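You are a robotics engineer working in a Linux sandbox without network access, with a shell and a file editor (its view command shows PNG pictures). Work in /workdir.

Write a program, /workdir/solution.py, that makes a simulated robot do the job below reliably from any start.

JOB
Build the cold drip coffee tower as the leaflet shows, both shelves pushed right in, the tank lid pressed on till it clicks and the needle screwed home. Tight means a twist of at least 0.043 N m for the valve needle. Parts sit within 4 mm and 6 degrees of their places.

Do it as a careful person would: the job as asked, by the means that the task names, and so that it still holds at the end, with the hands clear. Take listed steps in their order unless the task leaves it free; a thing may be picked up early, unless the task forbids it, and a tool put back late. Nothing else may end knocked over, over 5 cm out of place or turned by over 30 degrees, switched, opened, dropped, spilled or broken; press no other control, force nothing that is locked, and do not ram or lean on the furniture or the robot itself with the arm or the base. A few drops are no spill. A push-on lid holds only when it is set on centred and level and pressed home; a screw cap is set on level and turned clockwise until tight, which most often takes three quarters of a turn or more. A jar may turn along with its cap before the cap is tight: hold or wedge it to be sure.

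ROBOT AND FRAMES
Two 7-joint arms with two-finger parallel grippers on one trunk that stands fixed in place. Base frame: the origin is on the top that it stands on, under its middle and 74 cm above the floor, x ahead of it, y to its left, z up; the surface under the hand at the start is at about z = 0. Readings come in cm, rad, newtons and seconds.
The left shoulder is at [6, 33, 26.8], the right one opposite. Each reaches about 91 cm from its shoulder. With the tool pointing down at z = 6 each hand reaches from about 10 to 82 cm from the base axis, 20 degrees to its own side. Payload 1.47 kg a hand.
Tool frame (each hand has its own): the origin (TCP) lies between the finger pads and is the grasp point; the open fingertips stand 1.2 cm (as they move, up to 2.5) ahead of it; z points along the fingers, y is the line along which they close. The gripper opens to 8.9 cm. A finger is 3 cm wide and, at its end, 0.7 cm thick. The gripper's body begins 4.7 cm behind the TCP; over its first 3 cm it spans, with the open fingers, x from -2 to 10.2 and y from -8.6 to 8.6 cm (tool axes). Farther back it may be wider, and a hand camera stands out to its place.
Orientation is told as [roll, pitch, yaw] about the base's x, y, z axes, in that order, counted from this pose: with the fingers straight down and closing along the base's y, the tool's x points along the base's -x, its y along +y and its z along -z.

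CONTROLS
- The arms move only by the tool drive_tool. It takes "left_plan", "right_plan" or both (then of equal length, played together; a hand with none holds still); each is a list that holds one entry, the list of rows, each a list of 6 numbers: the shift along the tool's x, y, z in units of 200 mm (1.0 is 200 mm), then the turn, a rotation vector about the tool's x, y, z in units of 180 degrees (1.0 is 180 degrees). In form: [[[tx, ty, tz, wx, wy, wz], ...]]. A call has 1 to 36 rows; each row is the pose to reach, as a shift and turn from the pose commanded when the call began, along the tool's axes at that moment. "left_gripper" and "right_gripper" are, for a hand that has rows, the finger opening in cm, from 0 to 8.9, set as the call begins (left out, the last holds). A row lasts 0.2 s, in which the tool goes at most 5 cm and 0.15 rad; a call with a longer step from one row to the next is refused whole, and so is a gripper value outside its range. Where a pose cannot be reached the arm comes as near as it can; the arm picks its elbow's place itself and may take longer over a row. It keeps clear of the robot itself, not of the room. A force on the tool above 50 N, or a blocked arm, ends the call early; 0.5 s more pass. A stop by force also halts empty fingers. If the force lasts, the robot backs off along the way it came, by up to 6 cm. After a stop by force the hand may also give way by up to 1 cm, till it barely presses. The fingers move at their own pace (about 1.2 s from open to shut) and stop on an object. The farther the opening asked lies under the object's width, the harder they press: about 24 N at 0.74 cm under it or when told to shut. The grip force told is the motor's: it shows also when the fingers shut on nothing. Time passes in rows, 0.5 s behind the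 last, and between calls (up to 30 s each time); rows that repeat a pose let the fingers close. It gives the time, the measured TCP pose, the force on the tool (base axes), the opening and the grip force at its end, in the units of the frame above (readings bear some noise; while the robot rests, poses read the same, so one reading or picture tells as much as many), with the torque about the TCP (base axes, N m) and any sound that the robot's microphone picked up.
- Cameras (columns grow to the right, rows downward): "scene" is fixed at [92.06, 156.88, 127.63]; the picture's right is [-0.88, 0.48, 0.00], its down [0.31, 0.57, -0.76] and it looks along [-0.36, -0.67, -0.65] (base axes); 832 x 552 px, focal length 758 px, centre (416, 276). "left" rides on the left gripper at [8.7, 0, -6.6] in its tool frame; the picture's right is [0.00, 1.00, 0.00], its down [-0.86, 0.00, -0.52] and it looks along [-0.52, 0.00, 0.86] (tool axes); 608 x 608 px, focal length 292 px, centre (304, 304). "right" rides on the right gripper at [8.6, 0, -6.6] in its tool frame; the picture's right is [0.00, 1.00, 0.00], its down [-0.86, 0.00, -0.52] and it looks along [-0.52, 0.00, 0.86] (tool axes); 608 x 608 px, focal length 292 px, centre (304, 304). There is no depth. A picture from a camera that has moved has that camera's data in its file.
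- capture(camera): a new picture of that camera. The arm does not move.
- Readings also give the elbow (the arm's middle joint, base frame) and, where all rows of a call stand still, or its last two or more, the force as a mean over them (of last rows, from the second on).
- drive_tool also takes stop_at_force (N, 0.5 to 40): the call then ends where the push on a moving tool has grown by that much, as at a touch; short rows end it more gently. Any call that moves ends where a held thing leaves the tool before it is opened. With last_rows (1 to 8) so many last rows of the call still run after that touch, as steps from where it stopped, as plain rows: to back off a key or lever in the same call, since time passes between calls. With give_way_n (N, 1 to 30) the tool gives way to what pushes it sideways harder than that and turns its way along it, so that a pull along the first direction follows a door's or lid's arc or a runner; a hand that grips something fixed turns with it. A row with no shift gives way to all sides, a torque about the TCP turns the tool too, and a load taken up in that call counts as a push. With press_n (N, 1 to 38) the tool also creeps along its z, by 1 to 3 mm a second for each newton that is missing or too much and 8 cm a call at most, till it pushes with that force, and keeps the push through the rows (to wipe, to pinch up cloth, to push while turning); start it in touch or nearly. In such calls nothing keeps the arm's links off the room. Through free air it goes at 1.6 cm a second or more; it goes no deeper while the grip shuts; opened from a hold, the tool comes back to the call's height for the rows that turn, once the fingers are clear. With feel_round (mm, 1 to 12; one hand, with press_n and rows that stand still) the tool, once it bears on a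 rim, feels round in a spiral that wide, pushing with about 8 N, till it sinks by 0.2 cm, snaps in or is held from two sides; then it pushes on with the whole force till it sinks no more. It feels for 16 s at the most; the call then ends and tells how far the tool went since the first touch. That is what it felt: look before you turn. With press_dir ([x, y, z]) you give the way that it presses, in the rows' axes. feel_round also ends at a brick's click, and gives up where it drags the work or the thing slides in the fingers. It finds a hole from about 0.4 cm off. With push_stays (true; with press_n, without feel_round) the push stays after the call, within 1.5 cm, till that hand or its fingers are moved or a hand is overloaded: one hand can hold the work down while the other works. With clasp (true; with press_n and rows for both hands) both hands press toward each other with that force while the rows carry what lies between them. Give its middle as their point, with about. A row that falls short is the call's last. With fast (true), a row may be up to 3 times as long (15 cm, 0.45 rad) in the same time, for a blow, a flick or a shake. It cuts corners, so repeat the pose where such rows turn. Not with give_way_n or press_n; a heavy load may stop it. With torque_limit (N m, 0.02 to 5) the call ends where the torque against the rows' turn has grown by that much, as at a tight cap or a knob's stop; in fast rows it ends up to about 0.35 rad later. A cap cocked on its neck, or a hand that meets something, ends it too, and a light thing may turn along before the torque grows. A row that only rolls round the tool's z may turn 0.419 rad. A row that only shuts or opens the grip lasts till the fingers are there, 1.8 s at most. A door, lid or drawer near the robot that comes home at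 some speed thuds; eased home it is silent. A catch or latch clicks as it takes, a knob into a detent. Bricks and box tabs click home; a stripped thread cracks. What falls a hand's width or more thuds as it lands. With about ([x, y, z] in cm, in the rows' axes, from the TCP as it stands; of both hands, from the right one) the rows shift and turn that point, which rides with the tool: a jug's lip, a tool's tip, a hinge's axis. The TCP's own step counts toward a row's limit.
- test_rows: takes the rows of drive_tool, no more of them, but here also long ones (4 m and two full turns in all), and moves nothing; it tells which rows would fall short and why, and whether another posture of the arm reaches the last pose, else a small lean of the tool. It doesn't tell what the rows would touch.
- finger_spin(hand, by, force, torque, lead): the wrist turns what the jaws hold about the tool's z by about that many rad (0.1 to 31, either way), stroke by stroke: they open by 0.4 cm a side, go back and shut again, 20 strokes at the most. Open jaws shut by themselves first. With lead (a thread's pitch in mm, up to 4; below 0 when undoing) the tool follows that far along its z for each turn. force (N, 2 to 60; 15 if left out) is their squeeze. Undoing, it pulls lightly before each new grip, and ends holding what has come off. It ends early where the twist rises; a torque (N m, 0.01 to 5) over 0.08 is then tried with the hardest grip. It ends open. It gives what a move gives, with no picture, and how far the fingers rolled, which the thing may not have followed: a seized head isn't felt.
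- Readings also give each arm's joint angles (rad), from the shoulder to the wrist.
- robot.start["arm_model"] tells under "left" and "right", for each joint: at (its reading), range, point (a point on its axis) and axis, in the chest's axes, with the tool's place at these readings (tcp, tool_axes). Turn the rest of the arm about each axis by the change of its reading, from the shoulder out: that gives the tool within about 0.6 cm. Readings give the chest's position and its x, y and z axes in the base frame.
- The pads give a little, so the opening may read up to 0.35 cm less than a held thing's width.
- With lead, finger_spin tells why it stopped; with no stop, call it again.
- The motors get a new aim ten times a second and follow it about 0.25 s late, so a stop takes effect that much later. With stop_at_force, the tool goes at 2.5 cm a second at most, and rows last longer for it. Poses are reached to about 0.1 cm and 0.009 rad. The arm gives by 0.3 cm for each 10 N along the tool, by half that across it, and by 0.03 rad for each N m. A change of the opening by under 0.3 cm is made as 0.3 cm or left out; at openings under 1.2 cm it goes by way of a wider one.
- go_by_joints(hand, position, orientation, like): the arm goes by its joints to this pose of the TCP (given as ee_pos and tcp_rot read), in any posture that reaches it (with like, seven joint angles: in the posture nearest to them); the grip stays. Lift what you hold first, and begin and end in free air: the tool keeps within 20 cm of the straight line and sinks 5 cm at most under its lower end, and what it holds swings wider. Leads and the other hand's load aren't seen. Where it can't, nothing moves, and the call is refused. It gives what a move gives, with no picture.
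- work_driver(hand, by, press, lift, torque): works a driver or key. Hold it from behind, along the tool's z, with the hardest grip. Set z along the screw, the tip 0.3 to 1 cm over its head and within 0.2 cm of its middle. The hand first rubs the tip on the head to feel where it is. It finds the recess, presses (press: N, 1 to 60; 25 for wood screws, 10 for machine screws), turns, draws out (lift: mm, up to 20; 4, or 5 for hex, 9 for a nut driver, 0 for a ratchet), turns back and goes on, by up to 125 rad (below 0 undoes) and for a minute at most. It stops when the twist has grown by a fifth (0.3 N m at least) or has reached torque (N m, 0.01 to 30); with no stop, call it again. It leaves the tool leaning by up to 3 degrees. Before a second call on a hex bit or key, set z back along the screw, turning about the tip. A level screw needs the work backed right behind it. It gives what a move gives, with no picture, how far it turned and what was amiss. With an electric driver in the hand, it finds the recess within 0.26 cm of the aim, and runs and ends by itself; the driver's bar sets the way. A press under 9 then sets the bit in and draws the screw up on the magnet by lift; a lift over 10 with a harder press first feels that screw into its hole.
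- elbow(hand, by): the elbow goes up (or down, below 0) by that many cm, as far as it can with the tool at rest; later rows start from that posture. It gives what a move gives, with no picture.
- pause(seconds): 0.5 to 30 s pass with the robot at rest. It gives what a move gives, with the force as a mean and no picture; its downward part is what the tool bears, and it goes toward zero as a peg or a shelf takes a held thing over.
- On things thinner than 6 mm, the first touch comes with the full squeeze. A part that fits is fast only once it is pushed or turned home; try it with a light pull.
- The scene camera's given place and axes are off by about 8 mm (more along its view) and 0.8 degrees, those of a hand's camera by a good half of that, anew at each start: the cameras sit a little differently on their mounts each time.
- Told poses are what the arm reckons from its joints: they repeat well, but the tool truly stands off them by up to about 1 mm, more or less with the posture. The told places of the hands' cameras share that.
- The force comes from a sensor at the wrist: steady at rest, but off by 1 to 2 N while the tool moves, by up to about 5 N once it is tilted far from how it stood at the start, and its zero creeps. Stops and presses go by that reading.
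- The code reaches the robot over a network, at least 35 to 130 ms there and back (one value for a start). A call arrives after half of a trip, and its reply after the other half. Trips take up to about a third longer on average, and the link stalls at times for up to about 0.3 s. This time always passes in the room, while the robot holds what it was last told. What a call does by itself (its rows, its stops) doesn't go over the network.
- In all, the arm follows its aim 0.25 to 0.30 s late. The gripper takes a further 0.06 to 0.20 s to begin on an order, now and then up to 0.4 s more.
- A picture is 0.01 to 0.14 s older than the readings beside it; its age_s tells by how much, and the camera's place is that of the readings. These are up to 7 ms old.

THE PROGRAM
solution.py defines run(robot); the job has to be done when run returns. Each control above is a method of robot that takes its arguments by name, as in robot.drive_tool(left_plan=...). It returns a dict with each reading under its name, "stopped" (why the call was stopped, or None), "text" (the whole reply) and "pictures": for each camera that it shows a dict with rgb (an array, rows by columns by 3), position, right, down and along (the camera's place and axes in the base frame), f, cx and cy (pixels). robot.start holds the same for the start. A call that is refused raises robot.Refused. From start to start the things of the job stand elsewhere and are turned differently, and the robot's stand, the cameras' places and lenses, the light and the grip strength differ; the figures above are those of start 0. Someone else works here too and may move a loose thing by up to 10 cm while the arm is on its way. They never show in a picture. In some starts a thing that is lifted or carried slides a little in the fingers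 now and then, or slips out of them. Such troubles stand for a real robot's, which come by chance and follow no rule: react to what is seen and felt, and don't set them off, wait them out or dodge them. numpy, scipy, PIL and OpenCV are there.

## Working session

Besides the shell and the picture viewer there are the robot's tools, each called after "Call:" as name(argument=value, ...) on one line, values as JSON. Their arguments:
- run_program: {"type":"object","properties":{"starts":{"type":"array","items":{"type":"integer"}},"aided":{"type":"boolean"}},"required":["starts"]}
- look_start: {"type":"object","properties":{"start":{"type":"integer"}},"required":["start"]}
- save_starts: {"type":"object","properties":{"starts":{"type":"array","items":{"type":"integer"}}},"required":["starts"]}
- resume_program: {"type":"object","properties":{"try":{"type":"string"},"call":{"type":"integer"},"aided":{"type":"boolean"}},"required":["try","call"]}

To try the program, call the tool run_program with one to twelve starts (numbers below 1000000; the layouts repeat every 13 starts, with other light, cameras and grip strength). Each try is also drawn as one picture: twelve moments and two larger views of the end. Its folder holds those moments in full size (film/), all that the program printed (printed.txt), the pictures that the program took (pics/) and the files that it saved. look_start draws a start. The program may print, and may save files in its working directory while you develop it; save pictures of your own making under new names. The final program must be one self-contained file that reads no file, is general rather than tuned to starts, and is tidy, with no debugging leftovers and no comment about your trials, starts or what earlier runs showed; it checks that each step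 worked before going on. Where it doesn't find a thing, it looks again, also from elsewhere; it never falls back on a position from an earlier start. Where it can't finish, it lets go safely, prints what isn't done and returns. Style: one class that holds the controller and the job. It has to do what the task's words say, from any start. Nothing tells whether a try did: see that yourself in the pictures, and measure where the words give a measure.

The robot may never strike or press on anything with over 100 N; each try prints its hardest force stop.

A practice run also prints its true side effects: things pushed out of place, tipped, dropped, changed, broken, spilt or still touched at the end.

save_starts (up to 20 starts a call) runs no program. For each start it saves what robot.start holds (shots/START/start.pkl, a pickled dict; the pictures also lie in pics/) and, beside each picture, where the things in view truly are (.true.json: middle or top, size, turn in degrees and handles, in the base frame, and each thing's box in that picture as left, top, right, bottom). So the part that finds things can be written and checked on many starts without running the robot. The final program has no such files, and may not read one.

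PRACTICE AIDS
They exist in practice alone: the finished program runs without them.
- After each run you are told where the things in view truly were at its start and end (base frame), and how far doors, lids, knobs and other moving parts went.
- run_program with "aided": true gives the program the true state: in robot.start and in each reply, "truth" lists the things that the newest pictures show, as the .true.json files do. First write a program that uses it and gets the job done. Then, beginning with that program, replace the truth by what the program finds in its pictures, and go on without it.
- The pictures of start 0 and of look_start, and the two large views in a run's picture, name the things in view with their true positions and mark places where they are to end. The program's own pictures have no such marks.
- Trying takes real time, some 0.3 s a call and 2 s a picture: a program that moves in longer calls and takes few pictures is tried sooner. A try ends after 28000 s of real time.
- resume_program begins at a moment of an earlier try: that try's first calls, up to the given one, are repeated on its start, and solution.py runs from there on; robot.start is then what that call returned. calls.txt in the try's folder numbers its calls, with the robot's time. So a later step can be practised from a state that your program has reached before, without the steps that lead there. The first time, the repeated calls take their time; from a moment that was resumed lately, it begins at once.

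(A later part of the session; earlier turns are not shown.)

```bash
cd /workdir; python3 -c "
import json
for i in range(13):
    for c in ['scene','left','right']:
        d=json.load(open(f'shots/{i}/pics/000_{c}.true.json'))
        ks=set(d.keys())
        for t in d['things']:
            if t['name'] in('leaflet',) and c=='scene': print(i,t)
            if set(t.keys())-{'name','centre','size','yaw','tilt','foot_top_z','box'}: print(t)
    print(ks)
"
python3 -c "
from PIL import Image
im=Image.open('/workdir/shots/2/pics/000_scene.png').crop((480,140,820,450)).resize((1360,1240),Image.LANCZOS); im.save('/tmp/a.png')"
```

```text
{'time_s', 'things'}
{'time_s', 'things'}
{'time_s', 'things'}
{'time_s', 'things'}
4 {'name': 'leaflet', 'centre': [38.9, 64.6, 13.3], 'size': [42.0, 19.3, 26.5], 'yaw': 34.0, 'tilt': 0, 'foot_top_z': [0.0, 26.5], 'box': [206, 0, 373, 210]}
{'time_s', 'things'}
5 {'name': 'leaflet', 'centre': [43.2, 63.6, 13.3], 'size': [42.0, 19.3, 26.5], 'yaw': 43.0, 'tilt': 0, 'foot_top_z': [0.0, 26.5], 'box': [483, 157, 773, 401]}
{'time_s', 'things'}
{'time_s', 'things'}
7 {'name': 'leaflet', 'centre': [28.6, 59.7, 13.3], 'size': [42.0, 19.3, 26.5], 'yaw': 42.0, 'tilt': 0, 'foot_top_z': [0.0, 26.5], 'box': [426, 10, 658, 159]}
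{'time_s', 'things'}
8 {'name': 'leaflet', 'centre': [33.9, 58.3, 13.3], 'size': [42.0, 19.3, 26.5], 'yaw': 44.0, 'tilt': 0, 'foot_top_z': [0.0, 26.5], 'box': [402, 0, 687, 137]}
{'time_s', 'things'}
9 {'name': 'leaflet', 'centre': [4.8, 66.0, 13.3], 'size': [42.0, 19.3, 26.5], 'yaw': 93.0, 'tilt': 0, 'foot_top_z': [0.0, 26.5], 'box': [476, 150, 743, 400]}
{'time_s', 'things'}
{'time_s', 'things'}
11 {'name': 'leaflet', 'centre': [24.4, 65.1, 13.3], 'size': [42.0, 19.3, 26.5], 'yaw': 55.0, 'tilt': 0, 'foot_top_z': [0.0, 26.5], 'box': [291, 25, 494, 184]}
{'time_s', 'things'}
12 {'name': 'leaflet', 'centre': [29.4, 56.6, 13.3], 'size': [42.0, 19.3, 26.5], 'yaw': 58.0, 'tilt': 0, 'foot_top_z': [0.0, 26.5], 'box': [434, 81, 672, 250]}
{'time_s', 'things'}
```

View /tmp/a.png

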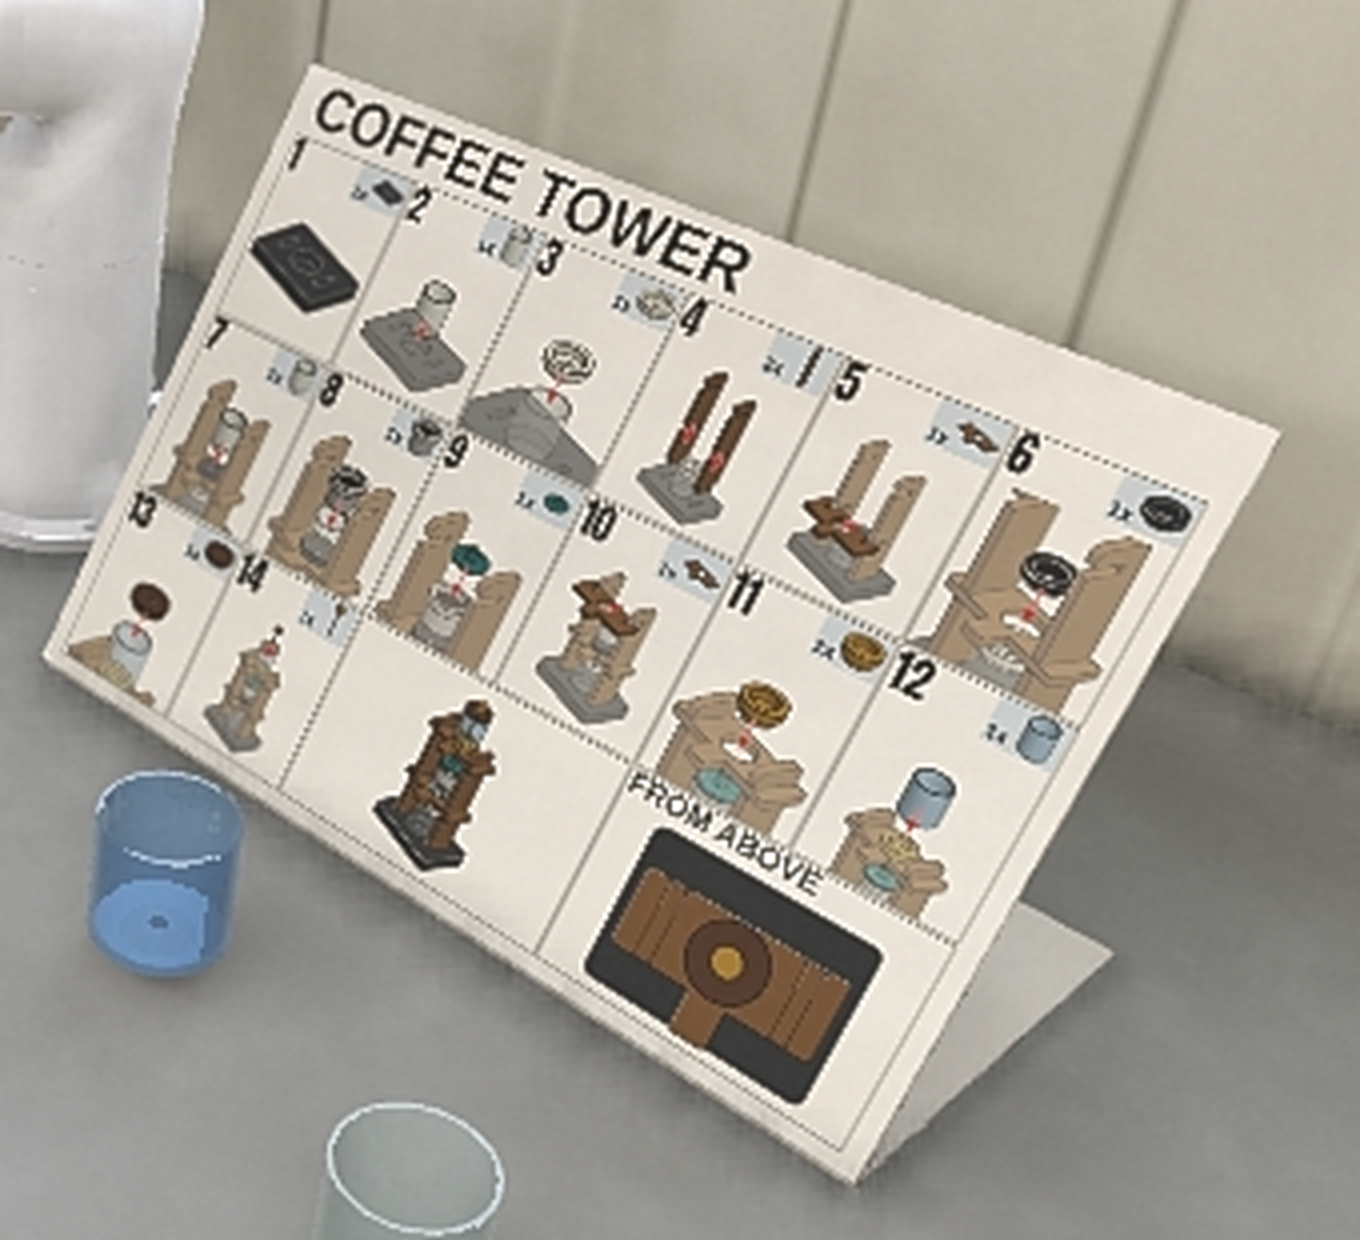

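View /workdir/runs/002_start6/pics/000_left.png

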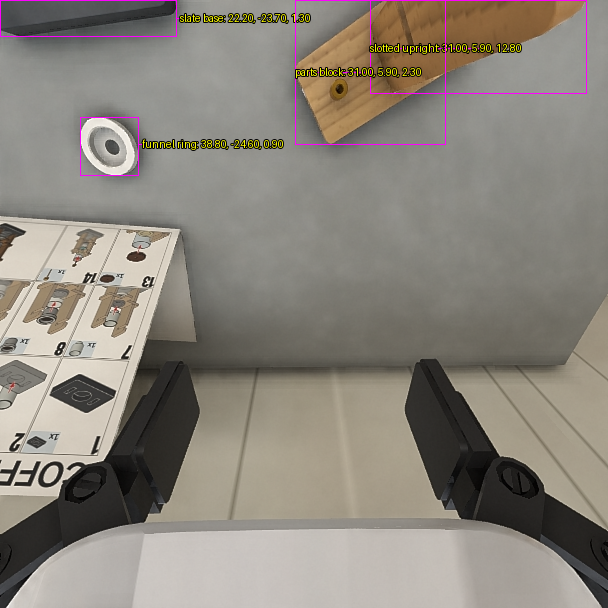

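View /workdir/runs/002_start6/pics/000_right.png

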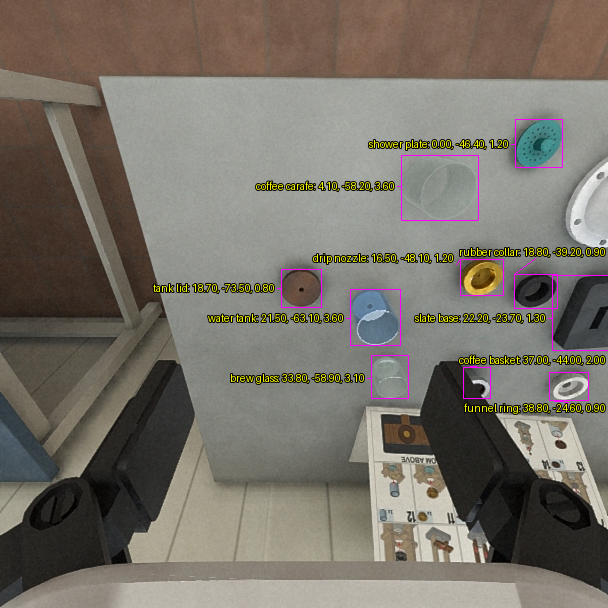

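Call:
save_starts(starts=[13,14,15,16,17,18,19,20,21,22,23,24,25,26,32,45,1000,5004])

```text
shots/13: start.pkl, pics/000_scene.true.json, pics/000_right.true.json, pics/000_left.true.json
shots/14: start.pkl, pics/000_scene.true.json, pics/000_right.true.json, pics/000_left.true.json
shots/15: start.pkl, pics/000_scene.true.json, pics/000_right.true.json, pics/000_left.true.json
shots/16: start.pkl, pics/000_scene.true.json, pics/000_right.true.json, pics/000_left.true.json
shots/17: start.pkl, pics/000_scene.true.json, pics/000_right.true.json, pics/000_left.true.json
shots/18: start.pkl, pics/000_scene.true.json, pics/000_right.true.json, pics/000_left.true.json
shots/19: start.pkl, pics/000_scene.true.json, pics/000_right.true.json, pics/000_left.true.json
shots/20: start.pkl, pics/000_scene.true.json, pics/000_right.true.json, pics/000_left.true.json
shots/21: start.pkl, pics/000_scene.true.json, pics/000_right.true.json, pics/000_left.true.json
shots/22: start.pkl, pics/000_scene.true.json, pics/000_right.true.json, pics/000_left.true.json
shots/23: start.pkl, pics/000_scene.true.json, pics/000_right.true.json, pics/000_left.true.json
shots/24: start.pkl, pics/000_scene.true.json, pics/000_right.true.json, pics/000_left.true.json
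shots/25: start.pkl, pics/000_scene.true.json, pics/000_right.true.json, pics/000_left.true.json
shots/26: start.pkl, pics/000_scene.true.json, pics/000_right.true.json, pics/000_left.true.json
shots/32: start.pkl, pics/000_scene.true.json, pics/000_right.true.json, pics/000_left.true.json
shots/45: start.pkl, pics/000_scene.true.json, pics/000_right.true.json, pics/000_left.true.json
shots/1000: start.pkl, pics/000_scene.true.json, pics/000_right.true.json, pics/000_left.true.json
shots/5004: start.pkl, pics/000_scene.true.json, pics/000_right.true.json, pics/000_left.true.json
```

```bash
cd /workdir; cat > /tmp/a.py <<'E'
import json,pickle,glob,os,numpy as np
from scipy.spatial.transform import Rotation as Ro
R0=np.diag([-1.,1,-1])
for i in sorted(map(int,os.listdir('shots')),key=lambda k:(k%13,k)):
    s=pickle.load(open(f'shots/{i}/start.pkl','rb'))
    o=f"{i:5d} "
    for h in ('left','right'):
        R=Ro.from_euler('xyz',s[h+'_tcp_rot']).as_matrix()@R0
        p=s['pictures'][h]
        o+=f"{np.round(R.T@(p['position']-s[h+'_ee_pos']),2)} {np.round(R.T@p['along'],3)} f{p['f']} | "
    d=json.load(open(f'shots/{i}/pics/000_scene.true.json'))
    o+=str([(t['centre'][:2],t['yaw']) for t in d['things'] if t['name'] in('slate base','tank lid')])+str(s['pictures']['scene']['position'])+str(s['left_ee_pos'])
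    print(o)
E
python3 /tmp/a.py
```

```text
    0 [ 8.58  0.18 -6.51] [-0.518 -0.     0.855] f292.2 | [ 8.64 -0.07 -6.56] [-0.517 -0.     0.856] f292.2 | [([20.0, 25.8], -92.0), ([49.7, 60.0], -100.0)][ 92.06 156.88 127.63][33.4, 48.97, 39.79]
   13 [ 8.79 -0.01 -6.53] [-0.517 -0.     0.856] f292.2 | [ 8.61  0.03 -6.62] [-0.518 -0.     0.856] f292.2 | [([20.0, 25.8], -92.0), ([49.7, 60.0], -100.0)][101.33 -28.16  74.26][43.55, 50.48, 31.65]
   26 [ 8.76 -0.07 -6.53] [-0.518  0.001  0.856] f292.2 | [ 8.61  0.08 -6.6 ] [-0.517  0.001  0.856] f292.2 | [([20.0, 25.8], -92.0), ([49.7, 60.0], -100.0)][101.84 160.21 117.27][37.33, 49.6, 36.79]
    1 [ 8.51  0.04 -6.49] [-0.519 -0.001  0.855] f292.2 | [ 8.7  -0.04 -6.59] [-0.518 -0.001  0.855] f292.2 | [([24.9, 31.5], 25.0), ([39.4, 64.2], -151.0)][ 71.02  46.14 120.66][39.08, 42.36, 39.15]
   14 [ 8.53 -0.07 -6.55] [-0.517 -0.     0.856] f292.2 | [ 8.71  0.02 -6.6 ] [-0.518  0.001  0.856] f292.2 | [([24.9, 31.5], 25.0), ([39.4, 64.2], -151.0)][ 70.98  49.07 120.16][43.47, 45.52, 29.42]
    2 [ 8.52 -0.02 -6.54] [-0.516  0.     0.857] f292.2 | [ 8.68 -0.03 -6.58] [-0.516 -0.001  0.857] f292.2 | [([30.6, 20.1], 2.0), ([52.7, 65.9], -63.0)][92.6  99.79 69.24][31.79, 42.86, 36.68]
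   15 [ 8.79  0.   -6.54] [-0.516  0.     0.856] f292.2 | [ 8.64  0.04 -6.59] [-0.516 -0.     0.856] f292.2 | [([30.6, 20.1], 2.0), ([52.7, 65.9], -63.0)][ 75.97  34.22 112.32][36.36, 55.06, 34.78]
    3 [ 8.54 -0.04 -6.53] [-0.517  0.001  0.856] f292.2 | [ 8.73 -0.03 -6.58] [-0.518  0.001  0.855] f292.2 | [([24.1, 24.6], 40.0), ([54.9, 64.6], -177.0)][107.62 125.17  92.58][31.26, 48.15, 39.47]
   16 [ 8.73 -0.13 -6.53] [-0.518  0.001  0.856] f292.2 | [ 8.66  0.06 -6.6 ] [-0.517  0.     0.856] f292.2 | [([24.1, 24.6], 40.0), ([54.9, 64.6], -177.0)][ 61.27  57.47 117.34][37.43, 43.04, 30.12]
    4 [ 8.71  0.1  -6.58] [-0.518  0.001  0.855] f292.2 | [ 8.6  -0.02 -6.58] [-0.519  0.002  0.855] f292.2 | [([36.2, 22.2], -105.0), ([75.8, 29.8], 19.0)][ 35.05 -12.61 117.98][43.09, 47.64, 37.21]
   17 [ 8.69 -0.1  -6.54] [-0.518  0.001  0.856] f292.2 | [ 8.63  0.05 -6.6 ] [-0.518  0.001  0.855] f292.2 | [([36.2, 22.2], -105.0), ([75.8, 29.8], 19.0)][ 48.38  -2.63 119.59][33.99, 38.17, 37.54]
    5 [ 8.66 -0.14 -6.53] [-0.516  0.001  0.856] f292.2 | [ 8.66  0.02 -6.6 ] [-0.516  0.001  0.857] f292.2 | [([37.0, 19.4], 48.0), ([73.6, 36.6], 77.0)][ 84.3   23.83 108.87][34.12, 51.19, 34.95]
   18 [ 8.62  0.1  -6.58] [-0.516  0.002  0.856] f292.2 | [ 8.62 -0.03 -6.62] [-0.517  0.001  0.856] f292.2 | [([37.0, 19.4], 48.0), ([73.6, 36.5], 77.0)][ 79.42  18.53 112.86][41.11, 48.58, 30.97]
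    6 [ 8.53  0.1  -6.56] [-0.517 -0.002  0.856] f292.2 | [ 8.63 -0.09 -6.57] [-0.518 -0.001  0.856] f292.2 | [([22.2, -23.7], -84.0), ([18.7, -73.5], 151.0)][-165.46 -224.48  108.76][46.2, -2.78, 31.97]
   19 [ 8.53 -0.1  -6.57] [-0.519  0.001  0.855] f292.2 | [ 8.7  -0.03 -6.59] [-0.519  0.     0.855] f292.2 | [([22.2, -23.7], -84.0), ([18.7, -73.5], 151.0)][ -62.26 -127.15   60.21][38.69, -5.78, 32.89]
   32 [ 8.56  0.04 -6.57] [-0.517  0.001  0.856] f292.2 | [ 8.66 -0.04 -6.55] [-0.517  0.001  0.856] f292.2 | [([22.2, -23.7], -84.0), ([18.7, -73.5], 151.0)][ -76.05 -193.61  139.09][39.03, -3.32, 31.07]
   45 [ 8.54  0.14 -6.28] [-0.516 -0.001  0.856] f292.2 | [ 8.62 -0.02 -6.58] [-0.517 -0.001  0.856] f292.2 | [([22.2, -23.7], -84.0), ([18.7, -73.5], 151.0)][ -35.52 -103.07   55.95][39.07, -2.44, 36.05]
    7 [ 8.71 -0.01 -6.57] [-0.518  0.001  0.855] f292.2 | [ 8.69  0.06 -6.53] [-0.519 -0.     0.855] f292.2 | [([40.4, 22.4], 47.0), ([58.1, 39.0], -38.0)][6.6630e+01 7.0000e-02 1.1601e+02][35.09, 36.99, 39.79]
   20 [ 8.63  0.15 -6.57] [-0.518  0.     0.856] f292.2 | [ 8.61 -0.05 -6.59] [-0.518 -0.001  0.855] f292.2 | [([40.4, 22.4], 47.0), ([58.1, 39.0], -38.0)][ 68.66  14.38 110.88][17.06, 60.2, 37.54]
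    8 [ 8.78 -0.11 -6.55] [-0.516  0.002  0.857] f292.2 | [ 8.64  0.06 -6.58] [-0.516  0.003  0.857] f292.2 | [([38.4, 19.3], 42.0), ([82.3, 39.4], 154.0)][ 66.16   0.7  109.45][38.4, 44.05, 34.35]
   21 [ 8.56  0.05 -6.58] [-0.518  0.002  0.855] f292.2 | [ 8.68 -0.04 -6.6 ] [-0.517  0.002  0.856] f292.2 | [([38.4, 19.3], 42.0), ([82.2, 39.4], 154.0)][ 62.02   9.69 111.41][41.36, 48.95, 30.56]
    9 [ 8.58  0.1  -6.56] [-0.517 -0.001  0.856] f292.2 | [ 8.61 -0.07 -6.58] [-0.518 -0.     0.856] f292.2 | [([35.4, 31.7], 86.0), ([52.7, 74.3], -134.0)][69.49 88.59 93.71][36.17, 51.63, 36.62]
   22 [ 8.76  0.02 -6.51] [-0.518  0.001  0.855] f292.2 | [ 8.58  0.03 -6.58] [-0.519  0.001  0.855] f292.2 | [([35.4, 31.7], 86.0), ([52.7, 74.3], -134.0)][75.37 92.39 87.46][41.81, 48.54, 30.98]
   10 [ 8.77  0.03 -6.57] [-0.518 -0.001  0.855] f292.2 | [ 8.61  0.06 -6.59] [-0.517 -0.     0.856] f292.2 | [([30.2, 25.6], 163.0), ([53.2, 55.4], 116.0)][ 60.6   45.32 120.4 ][34.12, 42.71, 38.45]
   23 [ 8.5   0.03 -6.55] [-0.516  0.001  0.857] f292.2 | [ 8.68 -0.05 -6.57] [-0.515  0.     0.857] f292.2 | [([30.2, 25.6], 163.0), ([53.2, 55.4], 116.0)][ 73.51  48.29 116.7 ][39.41, 42.48, 30.5]
   11 [ 8.65 -0.15 -6.53] [-0.518 -0.     0.856] f292.2 | [ 8.68  0.05 -6.56] [-0.519 -0.     0.855] f292.2 | [([42.7, 25.9], 28.0), ([75.6, 52.5], 133.0)][ 61.61  23.05 113.2 ][37.21, 49.08, 35.59]
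   24 [ 8.7   0.09 -6.54] [-0.516 -0.     0.857] f292.2 | [ 8.62 -0.03 -6.58] [-0.516 -0.001  0.856] f292.2 | [([42.7, 25.9], 28.0), ([75.6, 52.5], 133.0)][ 59.05  18.29 113.23][36.13, 52.49, 39.8]
   12 [ 8.61 -0.16 -6.51] [-0.518  0.001  0.855] f292.2 | [ 8.68  0.07 -6.57] [-0.518  0.     0.855] f292.2 | [([38.3, 18.9], -142.0), ([71.6, 42.0], -139.0)][ 78.45  12.75 112.06][33.68, 39.62, 38.27]
   25 [ 8.75 -0.09 -6.58] [-0.517 -0.     0.856] f292.2 | [ 8.62  0.06 -6.6 ] [-0.517  0.     0.856] f292.2 | [([38.3, 18.9], -142.0), ([71.6, 42.0], -139.0)][105.73  43.6   90.04][39.48, 51.22, 36.94]
 1000 [ 8.61  0.1  -6.53] [-0.517  0.     0.856] f292.2 | [ 8.6  -0.03 -6.56] [-0.517  0.     0.856] f292.2 | [([38.3, 18.9], -142.0), ([71.6, 42.0], -139.0)][ 73.33  15.38 113.77][34.43, 36.29, 36.99]
 5004 [ 8.55 -0.06 -6.55] [-0.518  0.     0.855] f292.2 | [ 8.68  0.02 -6.61] [-0.517 -0.001  0.856] f292.2 | [([38.3, 18.9], -142.0), ([71.6, 42.0], -139.0)][ 68.18  14.12 115.23][41.34, 48.97, 31.2]
```

```bash
mkdir -p /workdir/dev; cd /workdir; cat > dev/lib.py <<'E'
import numpy as np, pickle, time
from scipy.spatial.transform import Rotation as Ro
R0=np.diag([-1.,1,-1])
CAMP=np.array([8.65,0,-6.57]); CAMR=np.array([[0,1,0],[-.856,0,-.517],[-.517,0,.856]]).T  # columns right, down, along
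def unit(v): v=np.asarray(v,float); return v/np.linalg.norm(v)
def rotz(a): return Ro.from_euler('z',a).as_matrix()
def to_rpy(R): return Ro.from_matrix(R@R0).as_euler('xyz')
def from_rpy(e): return Ro.from_euler('xyz',e).as_matrix()@R0
def tool(yaw,tilt=0.):
    "fingers lean toward heading yaw by tilt; camera on the far... see sign"
    return rotz(yaw)@Ro.from_euler('y',-tilt).as_matrix()@R0
def look_pose(cam,target,down):
    a=unit(np.subtract(target,cam)); d=np.asarray(down,float); d=unit(d-a*(d@a)); r=np.cross(d,a)
    R=np.c_[r,d,a]@np.linalg.inv(CAMR); u,_,v=np.linalg.svd(R); R=u@v
    return np.asarray(cam)-R@CAMP,R
class Bot:
    def __init__(s,robot):
        s.r=robot; s.last=robot.start; s.cmd={h:s.meas(h) for h in('left','right')}; s.n=0; s.log=[]
    def meas(s,h): return np.array(s.last[h+'_ee_pos'],float),from_rpy(s.last[h+'_tcp_rot'])
    def call(s,name,**k):
        o=getattr(s.r,name)(**k)
        s.last={**s.last,**o}; return o
    def joints(s,h,p,R,like=None):
        k=dict(hand=h,position=[float(x) for x in p],orientation=[float(x) for x in to_rpy(R)])
        if like is not None: k['like']=[float(x) for x in like]
        o=s.call('go_by_joints',**k); s.cmd[h]=(np.array(p,float),R); return o
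    def rows(s,h,p,R,step=4.,ang=.13,n=None):
        p0,Ra=s.cmd[h]; d=Ra.T@(np.asarray(p)-p0); w=Ro.from_matrix(Ra.T@R).as_rotvec()
        n=n or max(1,int(np.ceil(max(np.linalg.norm(d)/step,np.linalg.norm(w)/ang))))
        return [list(map(float,np.r_[d*i/n/20,w*i/n/np.pi])) for i in range(1,n+1)]
    def move(s,h,p,R=None,grip=None,step=4.,hold=0,**k):
        R=s.cmd[h][1] if R is None else R
        rows=s.rows(h,p,R,step)
        if len(rows)+hold>36:
            r=rows[29]; p0,Ra=s.cmd[h]
            s.move(h,p0+Ra@np.array(r[:3])*20,Ra@Ro.from_rotvec(np.array(r[3:])*np.pi).as_matrix(),grip,step*1.01,**k)
            return s.move(h,p,R,grip,step,hold,**k)
        rows+=[rows[-1]]*hold
        a={h+'_plan':[rows]}
        if grip is not None: a[h+'_gripper']=float(grip)
        o=s.call('drive_tool',**a,**k)
        s.cmd[h]=s.meas(h) if o['stopped'] else (np.array(p,float),R)
        return o
    def snap(s,h,name):
        o=s.call('capture',camera=h); pic=dict(o['pictures'][h]); pic['tcp']=s.meas(h) if h!='scene' else None
        pic['truth']=o.get('truth'); pic['opening']=s.last.get(h+'_opening')
        pickle.dump(pic,open(name+'.pkl','wb')); return pic
E
cat > solution.py <<'E'
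import sys,os
sys.path.insert(0,'/workdir/dev')
from lib import *
def run(robot):
    print(os.getcwd(), [k for k in dir(robot) if k[0]!='_'])
    print(robot.start['truth'] if 'truth' in robot.start else None)
    b=Bot(robot)
    yaw=np.radians(42); c=np.array([28.6,59.7,13.3]); u=np.array([np.cos(yaw),np.sin(yaw),0]); nh=np.array([np.sin(yaw),-np.cos(yaw),0])
    up=unit(-nh*19.3+np.array([0,0,26.5])); n=np.cross(u,up)
    for i,(a,v,d) in enumerate([(0,0,30),(-11,6,17),(0,6,17),(11,6,17),(11,-4,17),(0,-4,17),(-11,-4,17)]):
        t=c+u*a+up*v
        p,R=look_pose(t+n*d,t,up)
        try:
            o=b.joints('left',p,R)
            if i==0: print(o['text'])
            b.snap('left',f'leaf{i}')
        except robot.Refused as e: print(i,e)
E
```

```text
(no output)
```

Call:
run_program(starts=[7], aided=true)

```text
start 7: the program ran to its end; ended at 14 s after 14 calls; force stops 0; side effects: none; picture: runs/004_start7/film.png
truly, at the start (base frame, cm): slate base middle [40.4, 22.4, 1.3], turned 47.0 degrees; slotted upright middle [7.8, 8.4, 12.8], turned 48.0 degrees; slotted shelf middle [43.2, 1.7, 0.5], turned -44.0 degrees; slotted upright middle [11.5, 12.5, 12.8], turned 48.0 degrees; slotted shelf middle [20.4, -10.5, 0.5], turned 111.0 degrees; coffee carafe middle [41.6, 40.8, 3.6], turned 85.0 degrees; funnel ring middle [55.9, 4.9, 0.9], turned -69.0 degrees; rubber collar middle [54.3, 29.7, 0.9], turned 6.0 degrees; brew glass middle [53.9, 15.5, 3.1], turned -81.0 degrees; coffee basket middle [63.1, 12.9, 2.0], turned -34.0 degrees; shower plate middle [64.9, 22.2, 1.2], turned -143.0 degrees; drip nozzle middle [49.3, 52.3, 1.2], turned -149.0 degrees; water tank middle [57.0, 49.2, 3.6], turned 45.0 degrees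; tank lid middle [58.1, 39.0, 0.8], turned -38.0 degrees; valve needle middle [30.5, 34.5, 0.8], turned -70.0 degrees; leaflet middle [28.6, 59.7, 13.3], turned 42.0 degrees
truly, at the end (base frame, cm): slate base middle [40.4, 22.4, 1.3], turned 47.0 degrees; slotted upright middle [7.8, 8.4, 12.8], turned 48.0 degrees; slotted shelf middle [43.2, 1.7, 0.5], turned -44.0 degrees; slotted upright middle [11.5, 12.5, 12.8], turned 48.0 degrees; slotted shelf middle [20.4, -10.5, 0.5], turned 111.0 degrees; coffee carafe middle [41.6, 40.8, 3.6], turned 85.0 degrees; funnel ring middle [55.9, 4.9, 0.9], turned -69.0 degrees; rubber collar middle [54.3, 29.7, 0.9], turned 6.0 degrees; brew glass middle [53.9, 15.5, 3.1], turned -81.0 degrees; coffee basket middle [63.1, 12.9, 2.0], turned -34.0 degrees; shower plate middle [64.9, 22.2, 1.2], turned -143.0 degrees; drip nozzle middle [49.3, 52.3, 1.2], turned -149.0 degrees; water tank middle [57.0, 49.2, 3.6], turned 45.0 degrees; tank lid middle [58.1, 39.0, 0.8], turned -38.0 degrees; valve needle middle [30.5, 34.5, 0.8], turned -70.0 degrees; leaflet middle [28.6, 59.7, 13.3], turned 42.0 degrees
ed shelf', 'centre': [43.2, 1.7, 0.5], 'size': [15.2, 9.2, 1.0], 'yaw': -44.0, 'tilt': 0, 'foot_top_z': [0.0, 1.0]}, {'name': 'slotted upright', 'centre': [11.5, 12.5, 12.8], 'size': [1.2, 6.0, 24.5], 'yaw': 48.0, 'tilt': 0, 'foot_top_z': [0.6, 25.1]}, {'name': 'slotted shelf', 'centre': [20.4, -10.5, 0.5], 'size': [15.2, 9.2, 1.0], 'yaw': 111.0, 'tilt': 0, 'foot_top_z': [0.0, 1.0]}, {'name': 'coffee carafe', 'centre': [41.6, 40.8, 3.6], 'size': [5.8, 5.8, 7.2], 'yaw': 85.0, 'tilt': 0, 'foot_top_z': [0.0, 7.2]}, {'name': 'funnel ring', 'centre': [55.9, 4.9, 0.9], 'size': [5.8, 5.7, 1.7], 'yaw': -69.0, 'tilt': 0, 'foot_top_z':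 [0.0, 1.7]}, {'name': 'rubber collar', 'centre': [54.3, 29.7, 0.9], 'size': [5.2, 5.1, 1.8], 'yaw': 6.0, 'tilt': 0, 'foot_top_z': [0.0, 1.8]}, {'name': 'brew glass', 'centre': [53.9, 15.5, 3.1], 'size': [5.0, 5.0, 6.1], 'yaw': -81.0, 'tilt': 0, 'foot_top_z': [0.0, 6.1]}, {'name': 'coffee basket', 'centre': [63.1, 12.9, 2.0], 'size': [5.4, 5.3, 4.0], 'yaw': -34.0, 'tilt': 0, 'foot_top_z': [0.0, 4.0]}, {'name': 'shower plate', 'centre': [64.9, 22.2, 1.2], 'size': [4.8, 4.8, 2.4], 'yaw': -143.0, 'tilt': 0, 'foot_top_z': [0.0, 2.4]}, {'name': 'drip nozzle', 'centre': [49.3, 52.3, 1.2], 'size': [5.2, 5.1, 2.3], 'yaw': -149.0, 'tilt': 0, 'foot_top_z': [0.0, 2.3]}, {'name': 'water tank', 'centre': [57.0, 49.2, 3.6], 'size': [5.8, 5.8, 7.1], 'yaw': 45.0, 'tilt': 0, 'foot_top_z': [0.0, 7.1]}, {'name': 'tank lid', 'centre': [58.1, 39.0, 0.8], 'size': [5.8, 5.7, 1.6], 'yaw': -38.0, 'tilt': 0, 'foot_top_z': [0.0, 1.6]}, {'name': 'valve needle', 'centre': [30.5, 34.5, 0.8], 'size': [2.4, 2.4, 8.5], 'yaw': -70.0, 'tilt': 82, 'foot_top_z': [-1.2, 2.8]}, {'name': 'leaflet', 'centre': [28.6, 59.7, 13.3], 'size': [42.0, 19.3, 26.5], 'yaw': 42.0, 'tilt': 0, 'foot_top_z': [0.0, 26.5]}]
time: 4.7
left_ee_pos: [37.81, 49.47, 28.28]
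left_tcp_rot: [-0.004, -0.396, 2.302]
left_ft_force: [-0.1, 0.0, -0.1]
left_torque: [-0.02, 0.01, 0.0]
left_opening: 8.88
left_gripper_force: 0.1
left_joint angles: [0.155, -0.3, -0.354, 2.175, -0.44, 1.48, -0.92]
left_elbow: [2.41, 35.37, 56.22]
right_ee_pos: [38.88, 4.3, 31.54]
right_tcp_rot: [-0.002, 0.002, 0.0]
right_ft_force: [0.2, -0.1, 0.1]
right_torque: [0.01, 0.03, -0.01]
right_opening: 8.88
right_gripper_force: 0.1
right_joint angles: [0.778, 0.063, 0.072, 1.717, -0.003, 1.363, -2.288]
right_elbow: [10.71, -27.8, 55.69]
chest position: [-0.02, 0.01, 26.8]
chest axes: [[1.0, 0.0, 0.0], [0.0, 1.0, 0.0], [0.0, 0.0, 1.0]]
```

```bash
cd /workdir; ls runs/004_start7 runs/004_start7/pics; head -c 600 runs/004_start7/printed.txt; cat runs/004_start7/calls.txt | head -20
cat > dev/mont.py <<'E'
import sys,pickle,numpy as np
from PIL import Image
def load(f):
    if f.endswith('.pkl'): return Image.fromarray(pickle.load(open(f,'rb'))['rgb'])
    return Image.open(f).convert('RGB')
def mont(ims,cols,out='/tmp/a.png',scale=1):
    ims=[load(i) if isinstance(i,str) else (Image.fromarray(i) if isinstance(i,np.ndarray) else i) for i in ims]
    ims=[i.resize((int(i.width*scale),int(i.height*scale)),Image.LANCZOS) for i in ims]
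    w=max(i.width for i in ims);h=max(i.height for i in ims); rows=-(-len(ims)//cols)
    W=Image.new('RGB',(w*cols,h*rows))
    for k,i in enumerate(ims): W.paste(i,((k%cols)*w,(k//cols)*h))
    W.save(out)
if __name__=='__main__':
    mont(sys.argv[3:],int(sys.argv[1]),scale=float(sys.argv[2]))
E
cd runs/004_start7; python3 -c "
import sys;sys.path.insert(0,'/workdir/dev')
from mont import *
mont([load(f'leaf{i}.pkl').rotate(180).crop((60,150,560,560)) for i in (1,3,6,4)],2,scale=1.7)"
```

```text
runs/004_start7:
calls.txt
film
film.png
leaf0.pkl
leaf1.pkl
leaf2.pkl
leaf3.pkl
leaf4.pkl
leaf5.pkl
leaf6.pkl
pics
printed.txt
solution.py

runs/004_start7/pics:
000_left.json
000_left.png
000_right.json
000_right.png
000_scene.json
000_scene.png
002_left.json
002_left.png
005_left.json
005_left.png
007_left.json
007_left.png
009_left.json
009_left.png
011_left.json
011_left.png
014_left.json
014_left.png
016_left.json
016_left.png
/workdir/runs/004_start7 ['Refused', 'start']
[{'name': 'slate base', 'centre': [40.4, 22.4, 1.3], 'size': [17.0, 12.0, 2.6], 'yaw': 47.0, 'tilt': 0, 'foot_top_z': [0.0, 2.6]}, {'name': 'slotted upright', 'centre': [7.8, 8.4, 12.8], 'size': [1.2, 6.0, 24.5], 'yaw': 48.0, 'tilt': 0, 'foot_top_z': [0.6, 25.1]}, {'name': 'slotted shelf', 'centre': [43.2, 1.7, 0.5], 'size': [15.2, 9.2, 1.0], 'yaw': -44.0, 'tilt': 0, 'foot_top_z': [0.0, 1.0]}, {'name': 'slotted upright', 'centre': [11.5, 12.5, 12.8], 'size': [1.2, 6.0, 24.5], 'yaw': 48.0, 'tilt': 0, 'foot_top_z': [0.6, 25.1]}, {'name': 'slotted she1 4.7 s go_by_joints
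2 4.8 s capture
3 6.2 s go_by_joints
4 6.3 s capture
5 7.7 s go_by_joints
6 7.8 s capture
7 9.0 s go_by_joints
8 9.0 s capture
9 10.8 s go_by_joints
10 10.9 s capture
11 12.9 s go_by_joints
12 12.9 s capture
13 14.2 s go_by_joints
14 14.3 s capture
```

View /tmp/a.png

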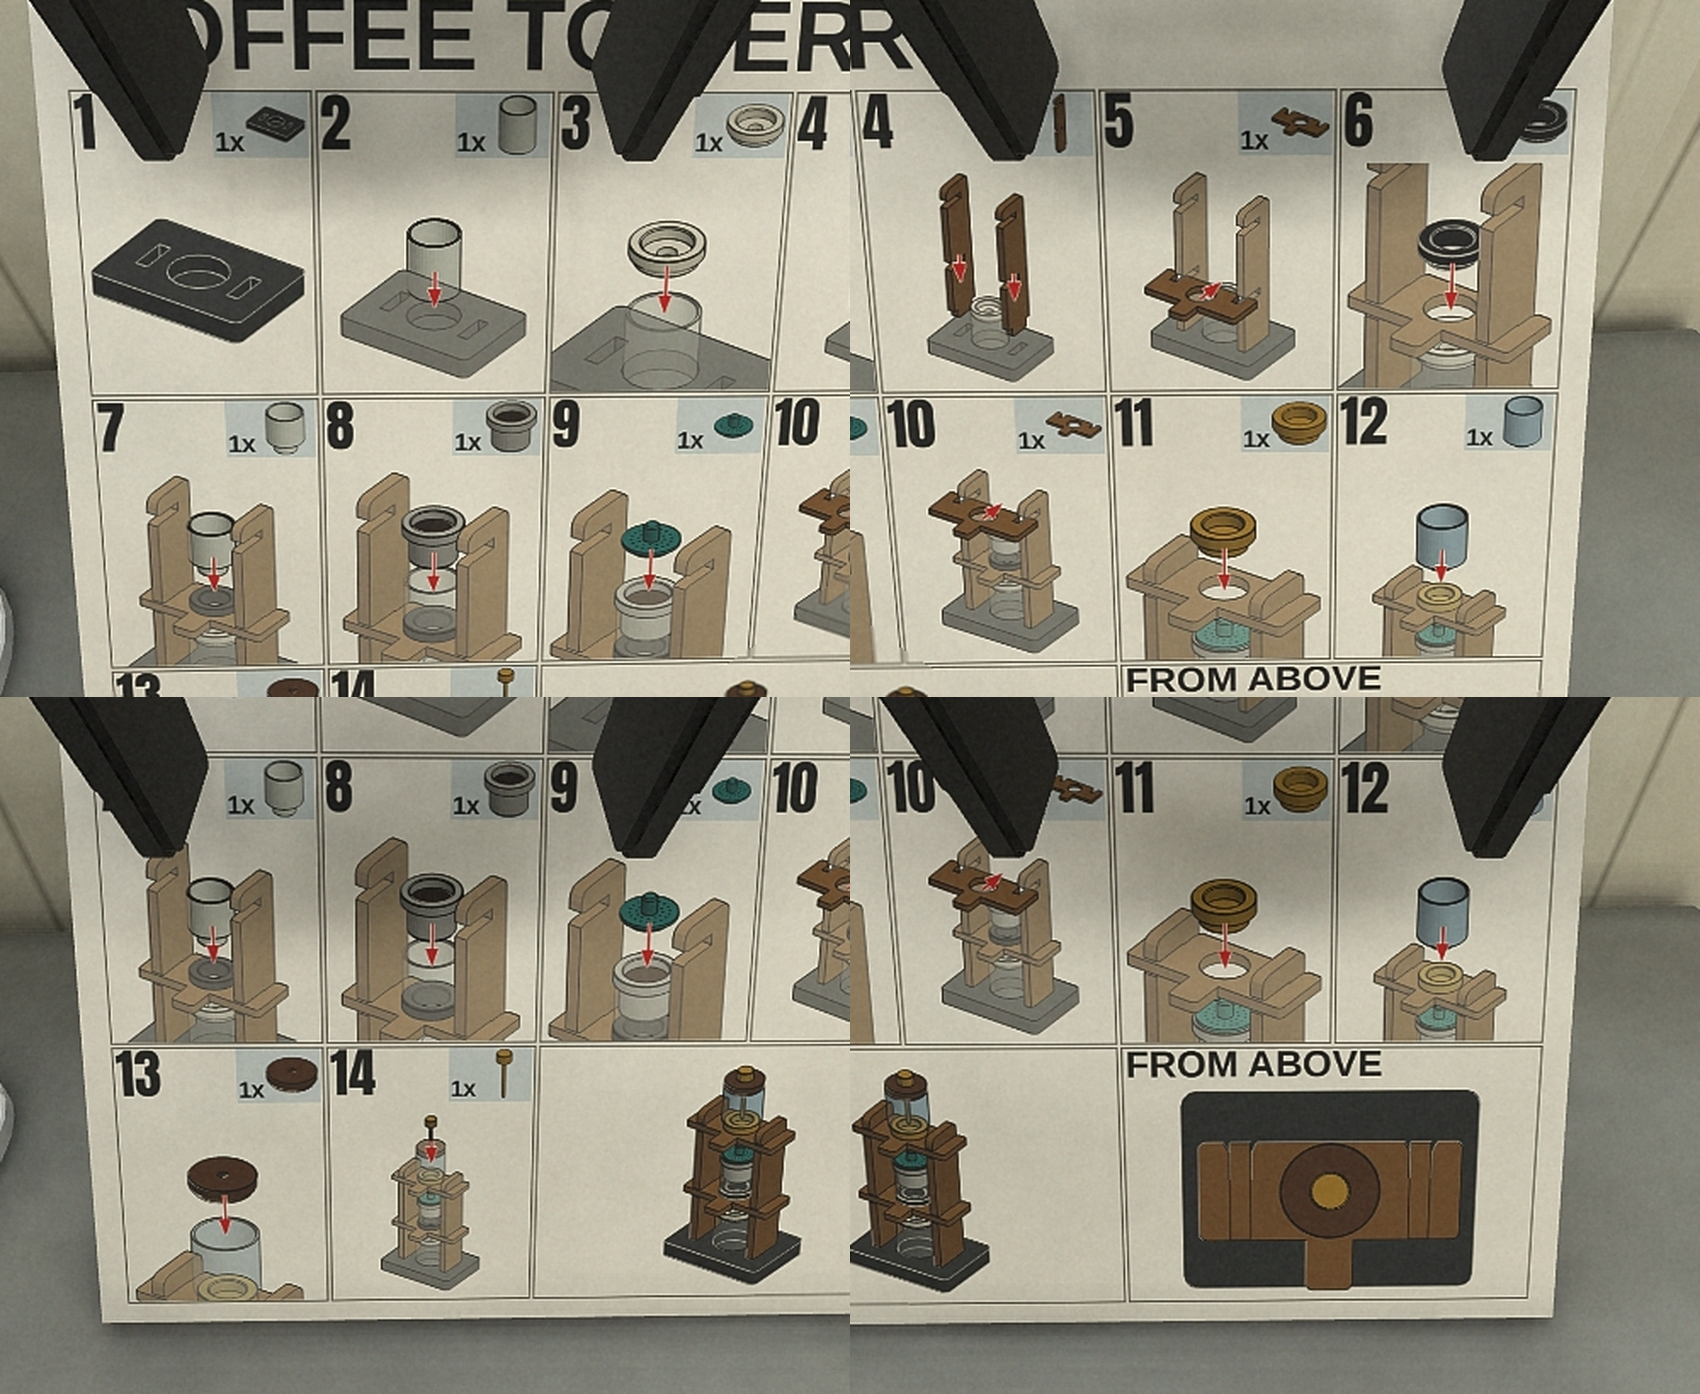

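```bash
cd /workdir; cat > solution.py <<'E'
import sys,os
sys.path.insert(0,'/workdir/dev')
from lib import *
def run(robot):
    b=Bot(robot)
    T={}
    for t in robot.start['truth']: T.setdefault(t['name'],[]).append(t)
    def view(h,name,cam,tgt,down):
        p,R=look_pose(cam,tgt,down)
        try:
            b.joints(h,p,R); b.snap(h,name)
        except robot.Refused as e: print(name,e)
    # base views
    c=np.array(T['slate base'][0]['centre']); c[2]=2.6
    for i,a in enumerate([0,-90,-170,70]):
        a=np.radians(a); d=np.array([np.cos(a),np.sin(a),0])
        view('left',f'base{i}',c+[0,0,24],c,d)
    b.move('left',[40,35,35],tool(0))
    c=np.array(T['slotted shelf'][1]['centre']); c[2]=1
    b.move('right',[42,-15,35])
    for i,a in enumerate([0,90]):
        a=np.radians(a); d=np.array([np.cos(a),np.sin(a),0])
        view('right',f'shelf{i}',c+[0,0,17],c,d)
    b.move('right',[42,-22,25])
    for i,z in enumerate([22,13]):
        view('right',f'upr{i}',[29,-17,z+2],[29,1.5,z],[0,0,1])
    b.move('right',[45,-15,34])
    show=np.array([50,18,30.])
    side=look_pose(show+[0,-16.5,0],show,[0,0,1])
    b.joints('right',*side)
    for nm,gz,w in [('coffee carafe',6.2,5.8),('funnel ring',1.9,5.8),('rubber collar',2.0,5.2),('brew glass',5.5,5),('coffee basket',3.8,5.4),('shower plate',2.4,1.2),('drip nozzle',2.2,5.2),('water tank',6.2,5.8),('tank lid',2.0,5.8)]:
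        t=T[nm][0]; c=np.array(t['centre']); top=t['foot_top_z'][1]; k=nm.split()[-1]
        b.move('left',[c[0],c[1],25],tool(0))
        p,R=look_pose([c[0],c[1],max(top+13.5,18)],[c[0],c[1],0],[1,0,0]); b.move('left',p,R); b.snap('left',k+'_top')
        b.move('left',[c[0],c[1],top+8],tool(-np.pi/2),grip=w+2)
        if k=='plate': gz=2.9
        b.move('left',[c[0],c[1],gz],stop_at_force=10); b.snap('left',k+'_open')
        o=b.move('left',b.cmd['left'][0],grip=0,hold=4); print(k,o['left_opening'],o['left_gripper_force'],o['left_ee_pos'],o['left_ft_force'])
        g=b.cmd['left'][0].copy()
        b.move('left',[c[0],c[1],25]); b.snap('left',k+'_held')
        b.move('left',show+[0,0,g[2]-top/2]); o=b.call('pause',seconds=.5); print('   F',o['left_ft_force'],o['left_opening']); b.snap('right',k+'_side')
        b.move('left',show+[0,0,g[2]+6]); b.snap('right',k+'_under')
        b.move('left',[c[0],c[1],25]); b.move('left',g); b.move('left',g,grip=w+2,hold=3); b.move('left',[c[0],c[1],20])
E
```

```text
(no output)
```

Call:
run_program(starts=[0], aided=true)

```text
start 0: the program ran to its end; ended at 304 s after 182 calls; force stops 1, the hardest at 50 N; side effects: none; picture: runs/005_start0/film.png
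truly, at the start (base frame, cm): slate base middle [20.0, 25.8, 1.3], turned -92.0 degrees; slotted upright middle [28.9, 1.5, 12.8], turned 91.0 degrees; slotted shelf middle [48.6, 20.1, 0.5], turned -153.0 degrees; slotted upright middle [28.8, 7.0, 12.8], turned 91.0 degrees; slotted shelf middle [40.3, -15.5, 0.5], turned 134.0 degrees; coffee carafe middle [35.1, 24.4, 3.6], turned 93.0 degrees; funnel ring middle [33.9, 42.3, 0.9], turned -41.0 degrees; rubber collar middle [56.6, 40.7, 0.9], turned 6.0 degrees; brew glass middle [26.8, 70.4, 3.1], turned -81.0 degrees; coffee basket middle [30.4, 55.8, 2.0], turned 59.0 degrees; shower plate middle [43.4, 39.7, 1.2], turned -79.0 degrees; drip nozzle middle [46.0, 47.5, 1.2], turned 154.0 degrees; water tank middle [46.4, 72.7, 3.6], turned 1.0 degrees; tank lid middle [49.7, 60.0, 0.8], turned -100.0 degrees; valve needle middle [11.7, 11.0, 0.8], turned -144.0 degrees; parts block middle [28.8, 7.0, 2.3], turned 91.0 degrees
truly, at the end (base frame, cm): slate base middle [20.0, 25.8, 1.3], turned -92.0 degrees; slotted upright middle [28.9, 1.5, 12.8], turned 91.0 degrees; slotted shelf middle [48.6, 20.1, 0.5], turned -153.0 degrees; slotted upright middle [28.8, 7.0, 12.8], turned 91.0 degrees; slotted shelf middle [40.3, -15.5, 0.5], turned 134.0 degrees; coffee carafe middle [35.1, 24.3, 3.6], turned 94.0 degrees; funnel ring middle [34.1, 42.2, 0.9], turned -40.0 degrees; rubber collar middle [52.9, 34.9, 0.9], turned 3.0 degrees; brew glass middle [26.8, 70.4, 3.1], turned -81.0 degrees; coffee basket middle [30.4, 55.8, 2.0], turned 59.0 degrees; shower plate middle [43.2, 39.9, 1.2], turned -77.0 degrees; drip nozzle middle [45.9, 47.5, 1.2], turned 154.0 degrees; water tank middle [46.4, 72.7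, 3.6], turned 1.0 degrees; tank lid middle [49.7, 60.0, 0.8], turned -100.0 degrees; valve needle middle [11.7, 11.0, 0.8], turned -144.0 degrees; parts block middle [28.8, 7.0, 2.3], turned 91.0 degrees
base2 it found no way there; nothing moved
carafe 5.81 23.9 [35.13, 24.38, 6.19] [0.1, 0.4, 0.6]
   F [0.0, 0.0, -1.1] 5.81
ring 5.7 23.9 [34.09, 42.31, 2.17] [-3.5, -1.3, 13.4]
   F [0.2, 0.1, -0.6] 5.7
collar 0.0 19.0 [56.68, 40.69, 2.4] [-2.2, -0.4, 10.7]
   F [0.2, 0.1, -0.5] 0.0
glass 4.92 23.6 [26.82, 70.48, 5.41] [0.3, 0.4, -0.3]
   F [0.3, 0.5, -1.2] 4.92
basket 5.33 24.0 [30.42, 55.86, 3.71] [0.3, 0.1, 0.1]
   F [0.0, 0.0, -0.7] 5.33
plate 1.29 24.3 [43.4, 39.78, 3.43] [-0.3, 1.0, 3.4]
   F [0.5, 0.5, -0.3] 1.29
nozzle 5.14 23.0 [45.97, 47.47, 2.27] [0.8, 1.0, 6.3]
   F [0.1, 1.1, -2.8] 5.14
tank 0.0 17.4 [45.54, 72.67, 12.69] [0.2, 0.8, -0.3]
   F [0.2, 0.8, -0.1] 0.0
lid 0.0 18.5 [49.85, 59.95, 9.6] [0.1, 0.6, 0.1]
   F [0.3, 0.6, 0.2] 0.0
```

```bash
cd /workdir/runs/005_start0; grep -i -n "stop\|force" calls.txt | head; python3 -c "
import sys;sys.path.insert(0,'/workdir/dev')
from mont import *
ks='carafe ring glass basket plate nozzle'.split()
mont([load(f'{k}_side.pkl').rotate(180).crop((204,204,404,404)) for k in ks]+[load(f'{k}_under.pkl').rotate(180).crop((204,70,404,270)) for k in ks]+[load(f'{k}_top.pkl').crop((204,204,404,404)) for k in ks],6,scale=1.5)"
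```

```text
(no output)
```

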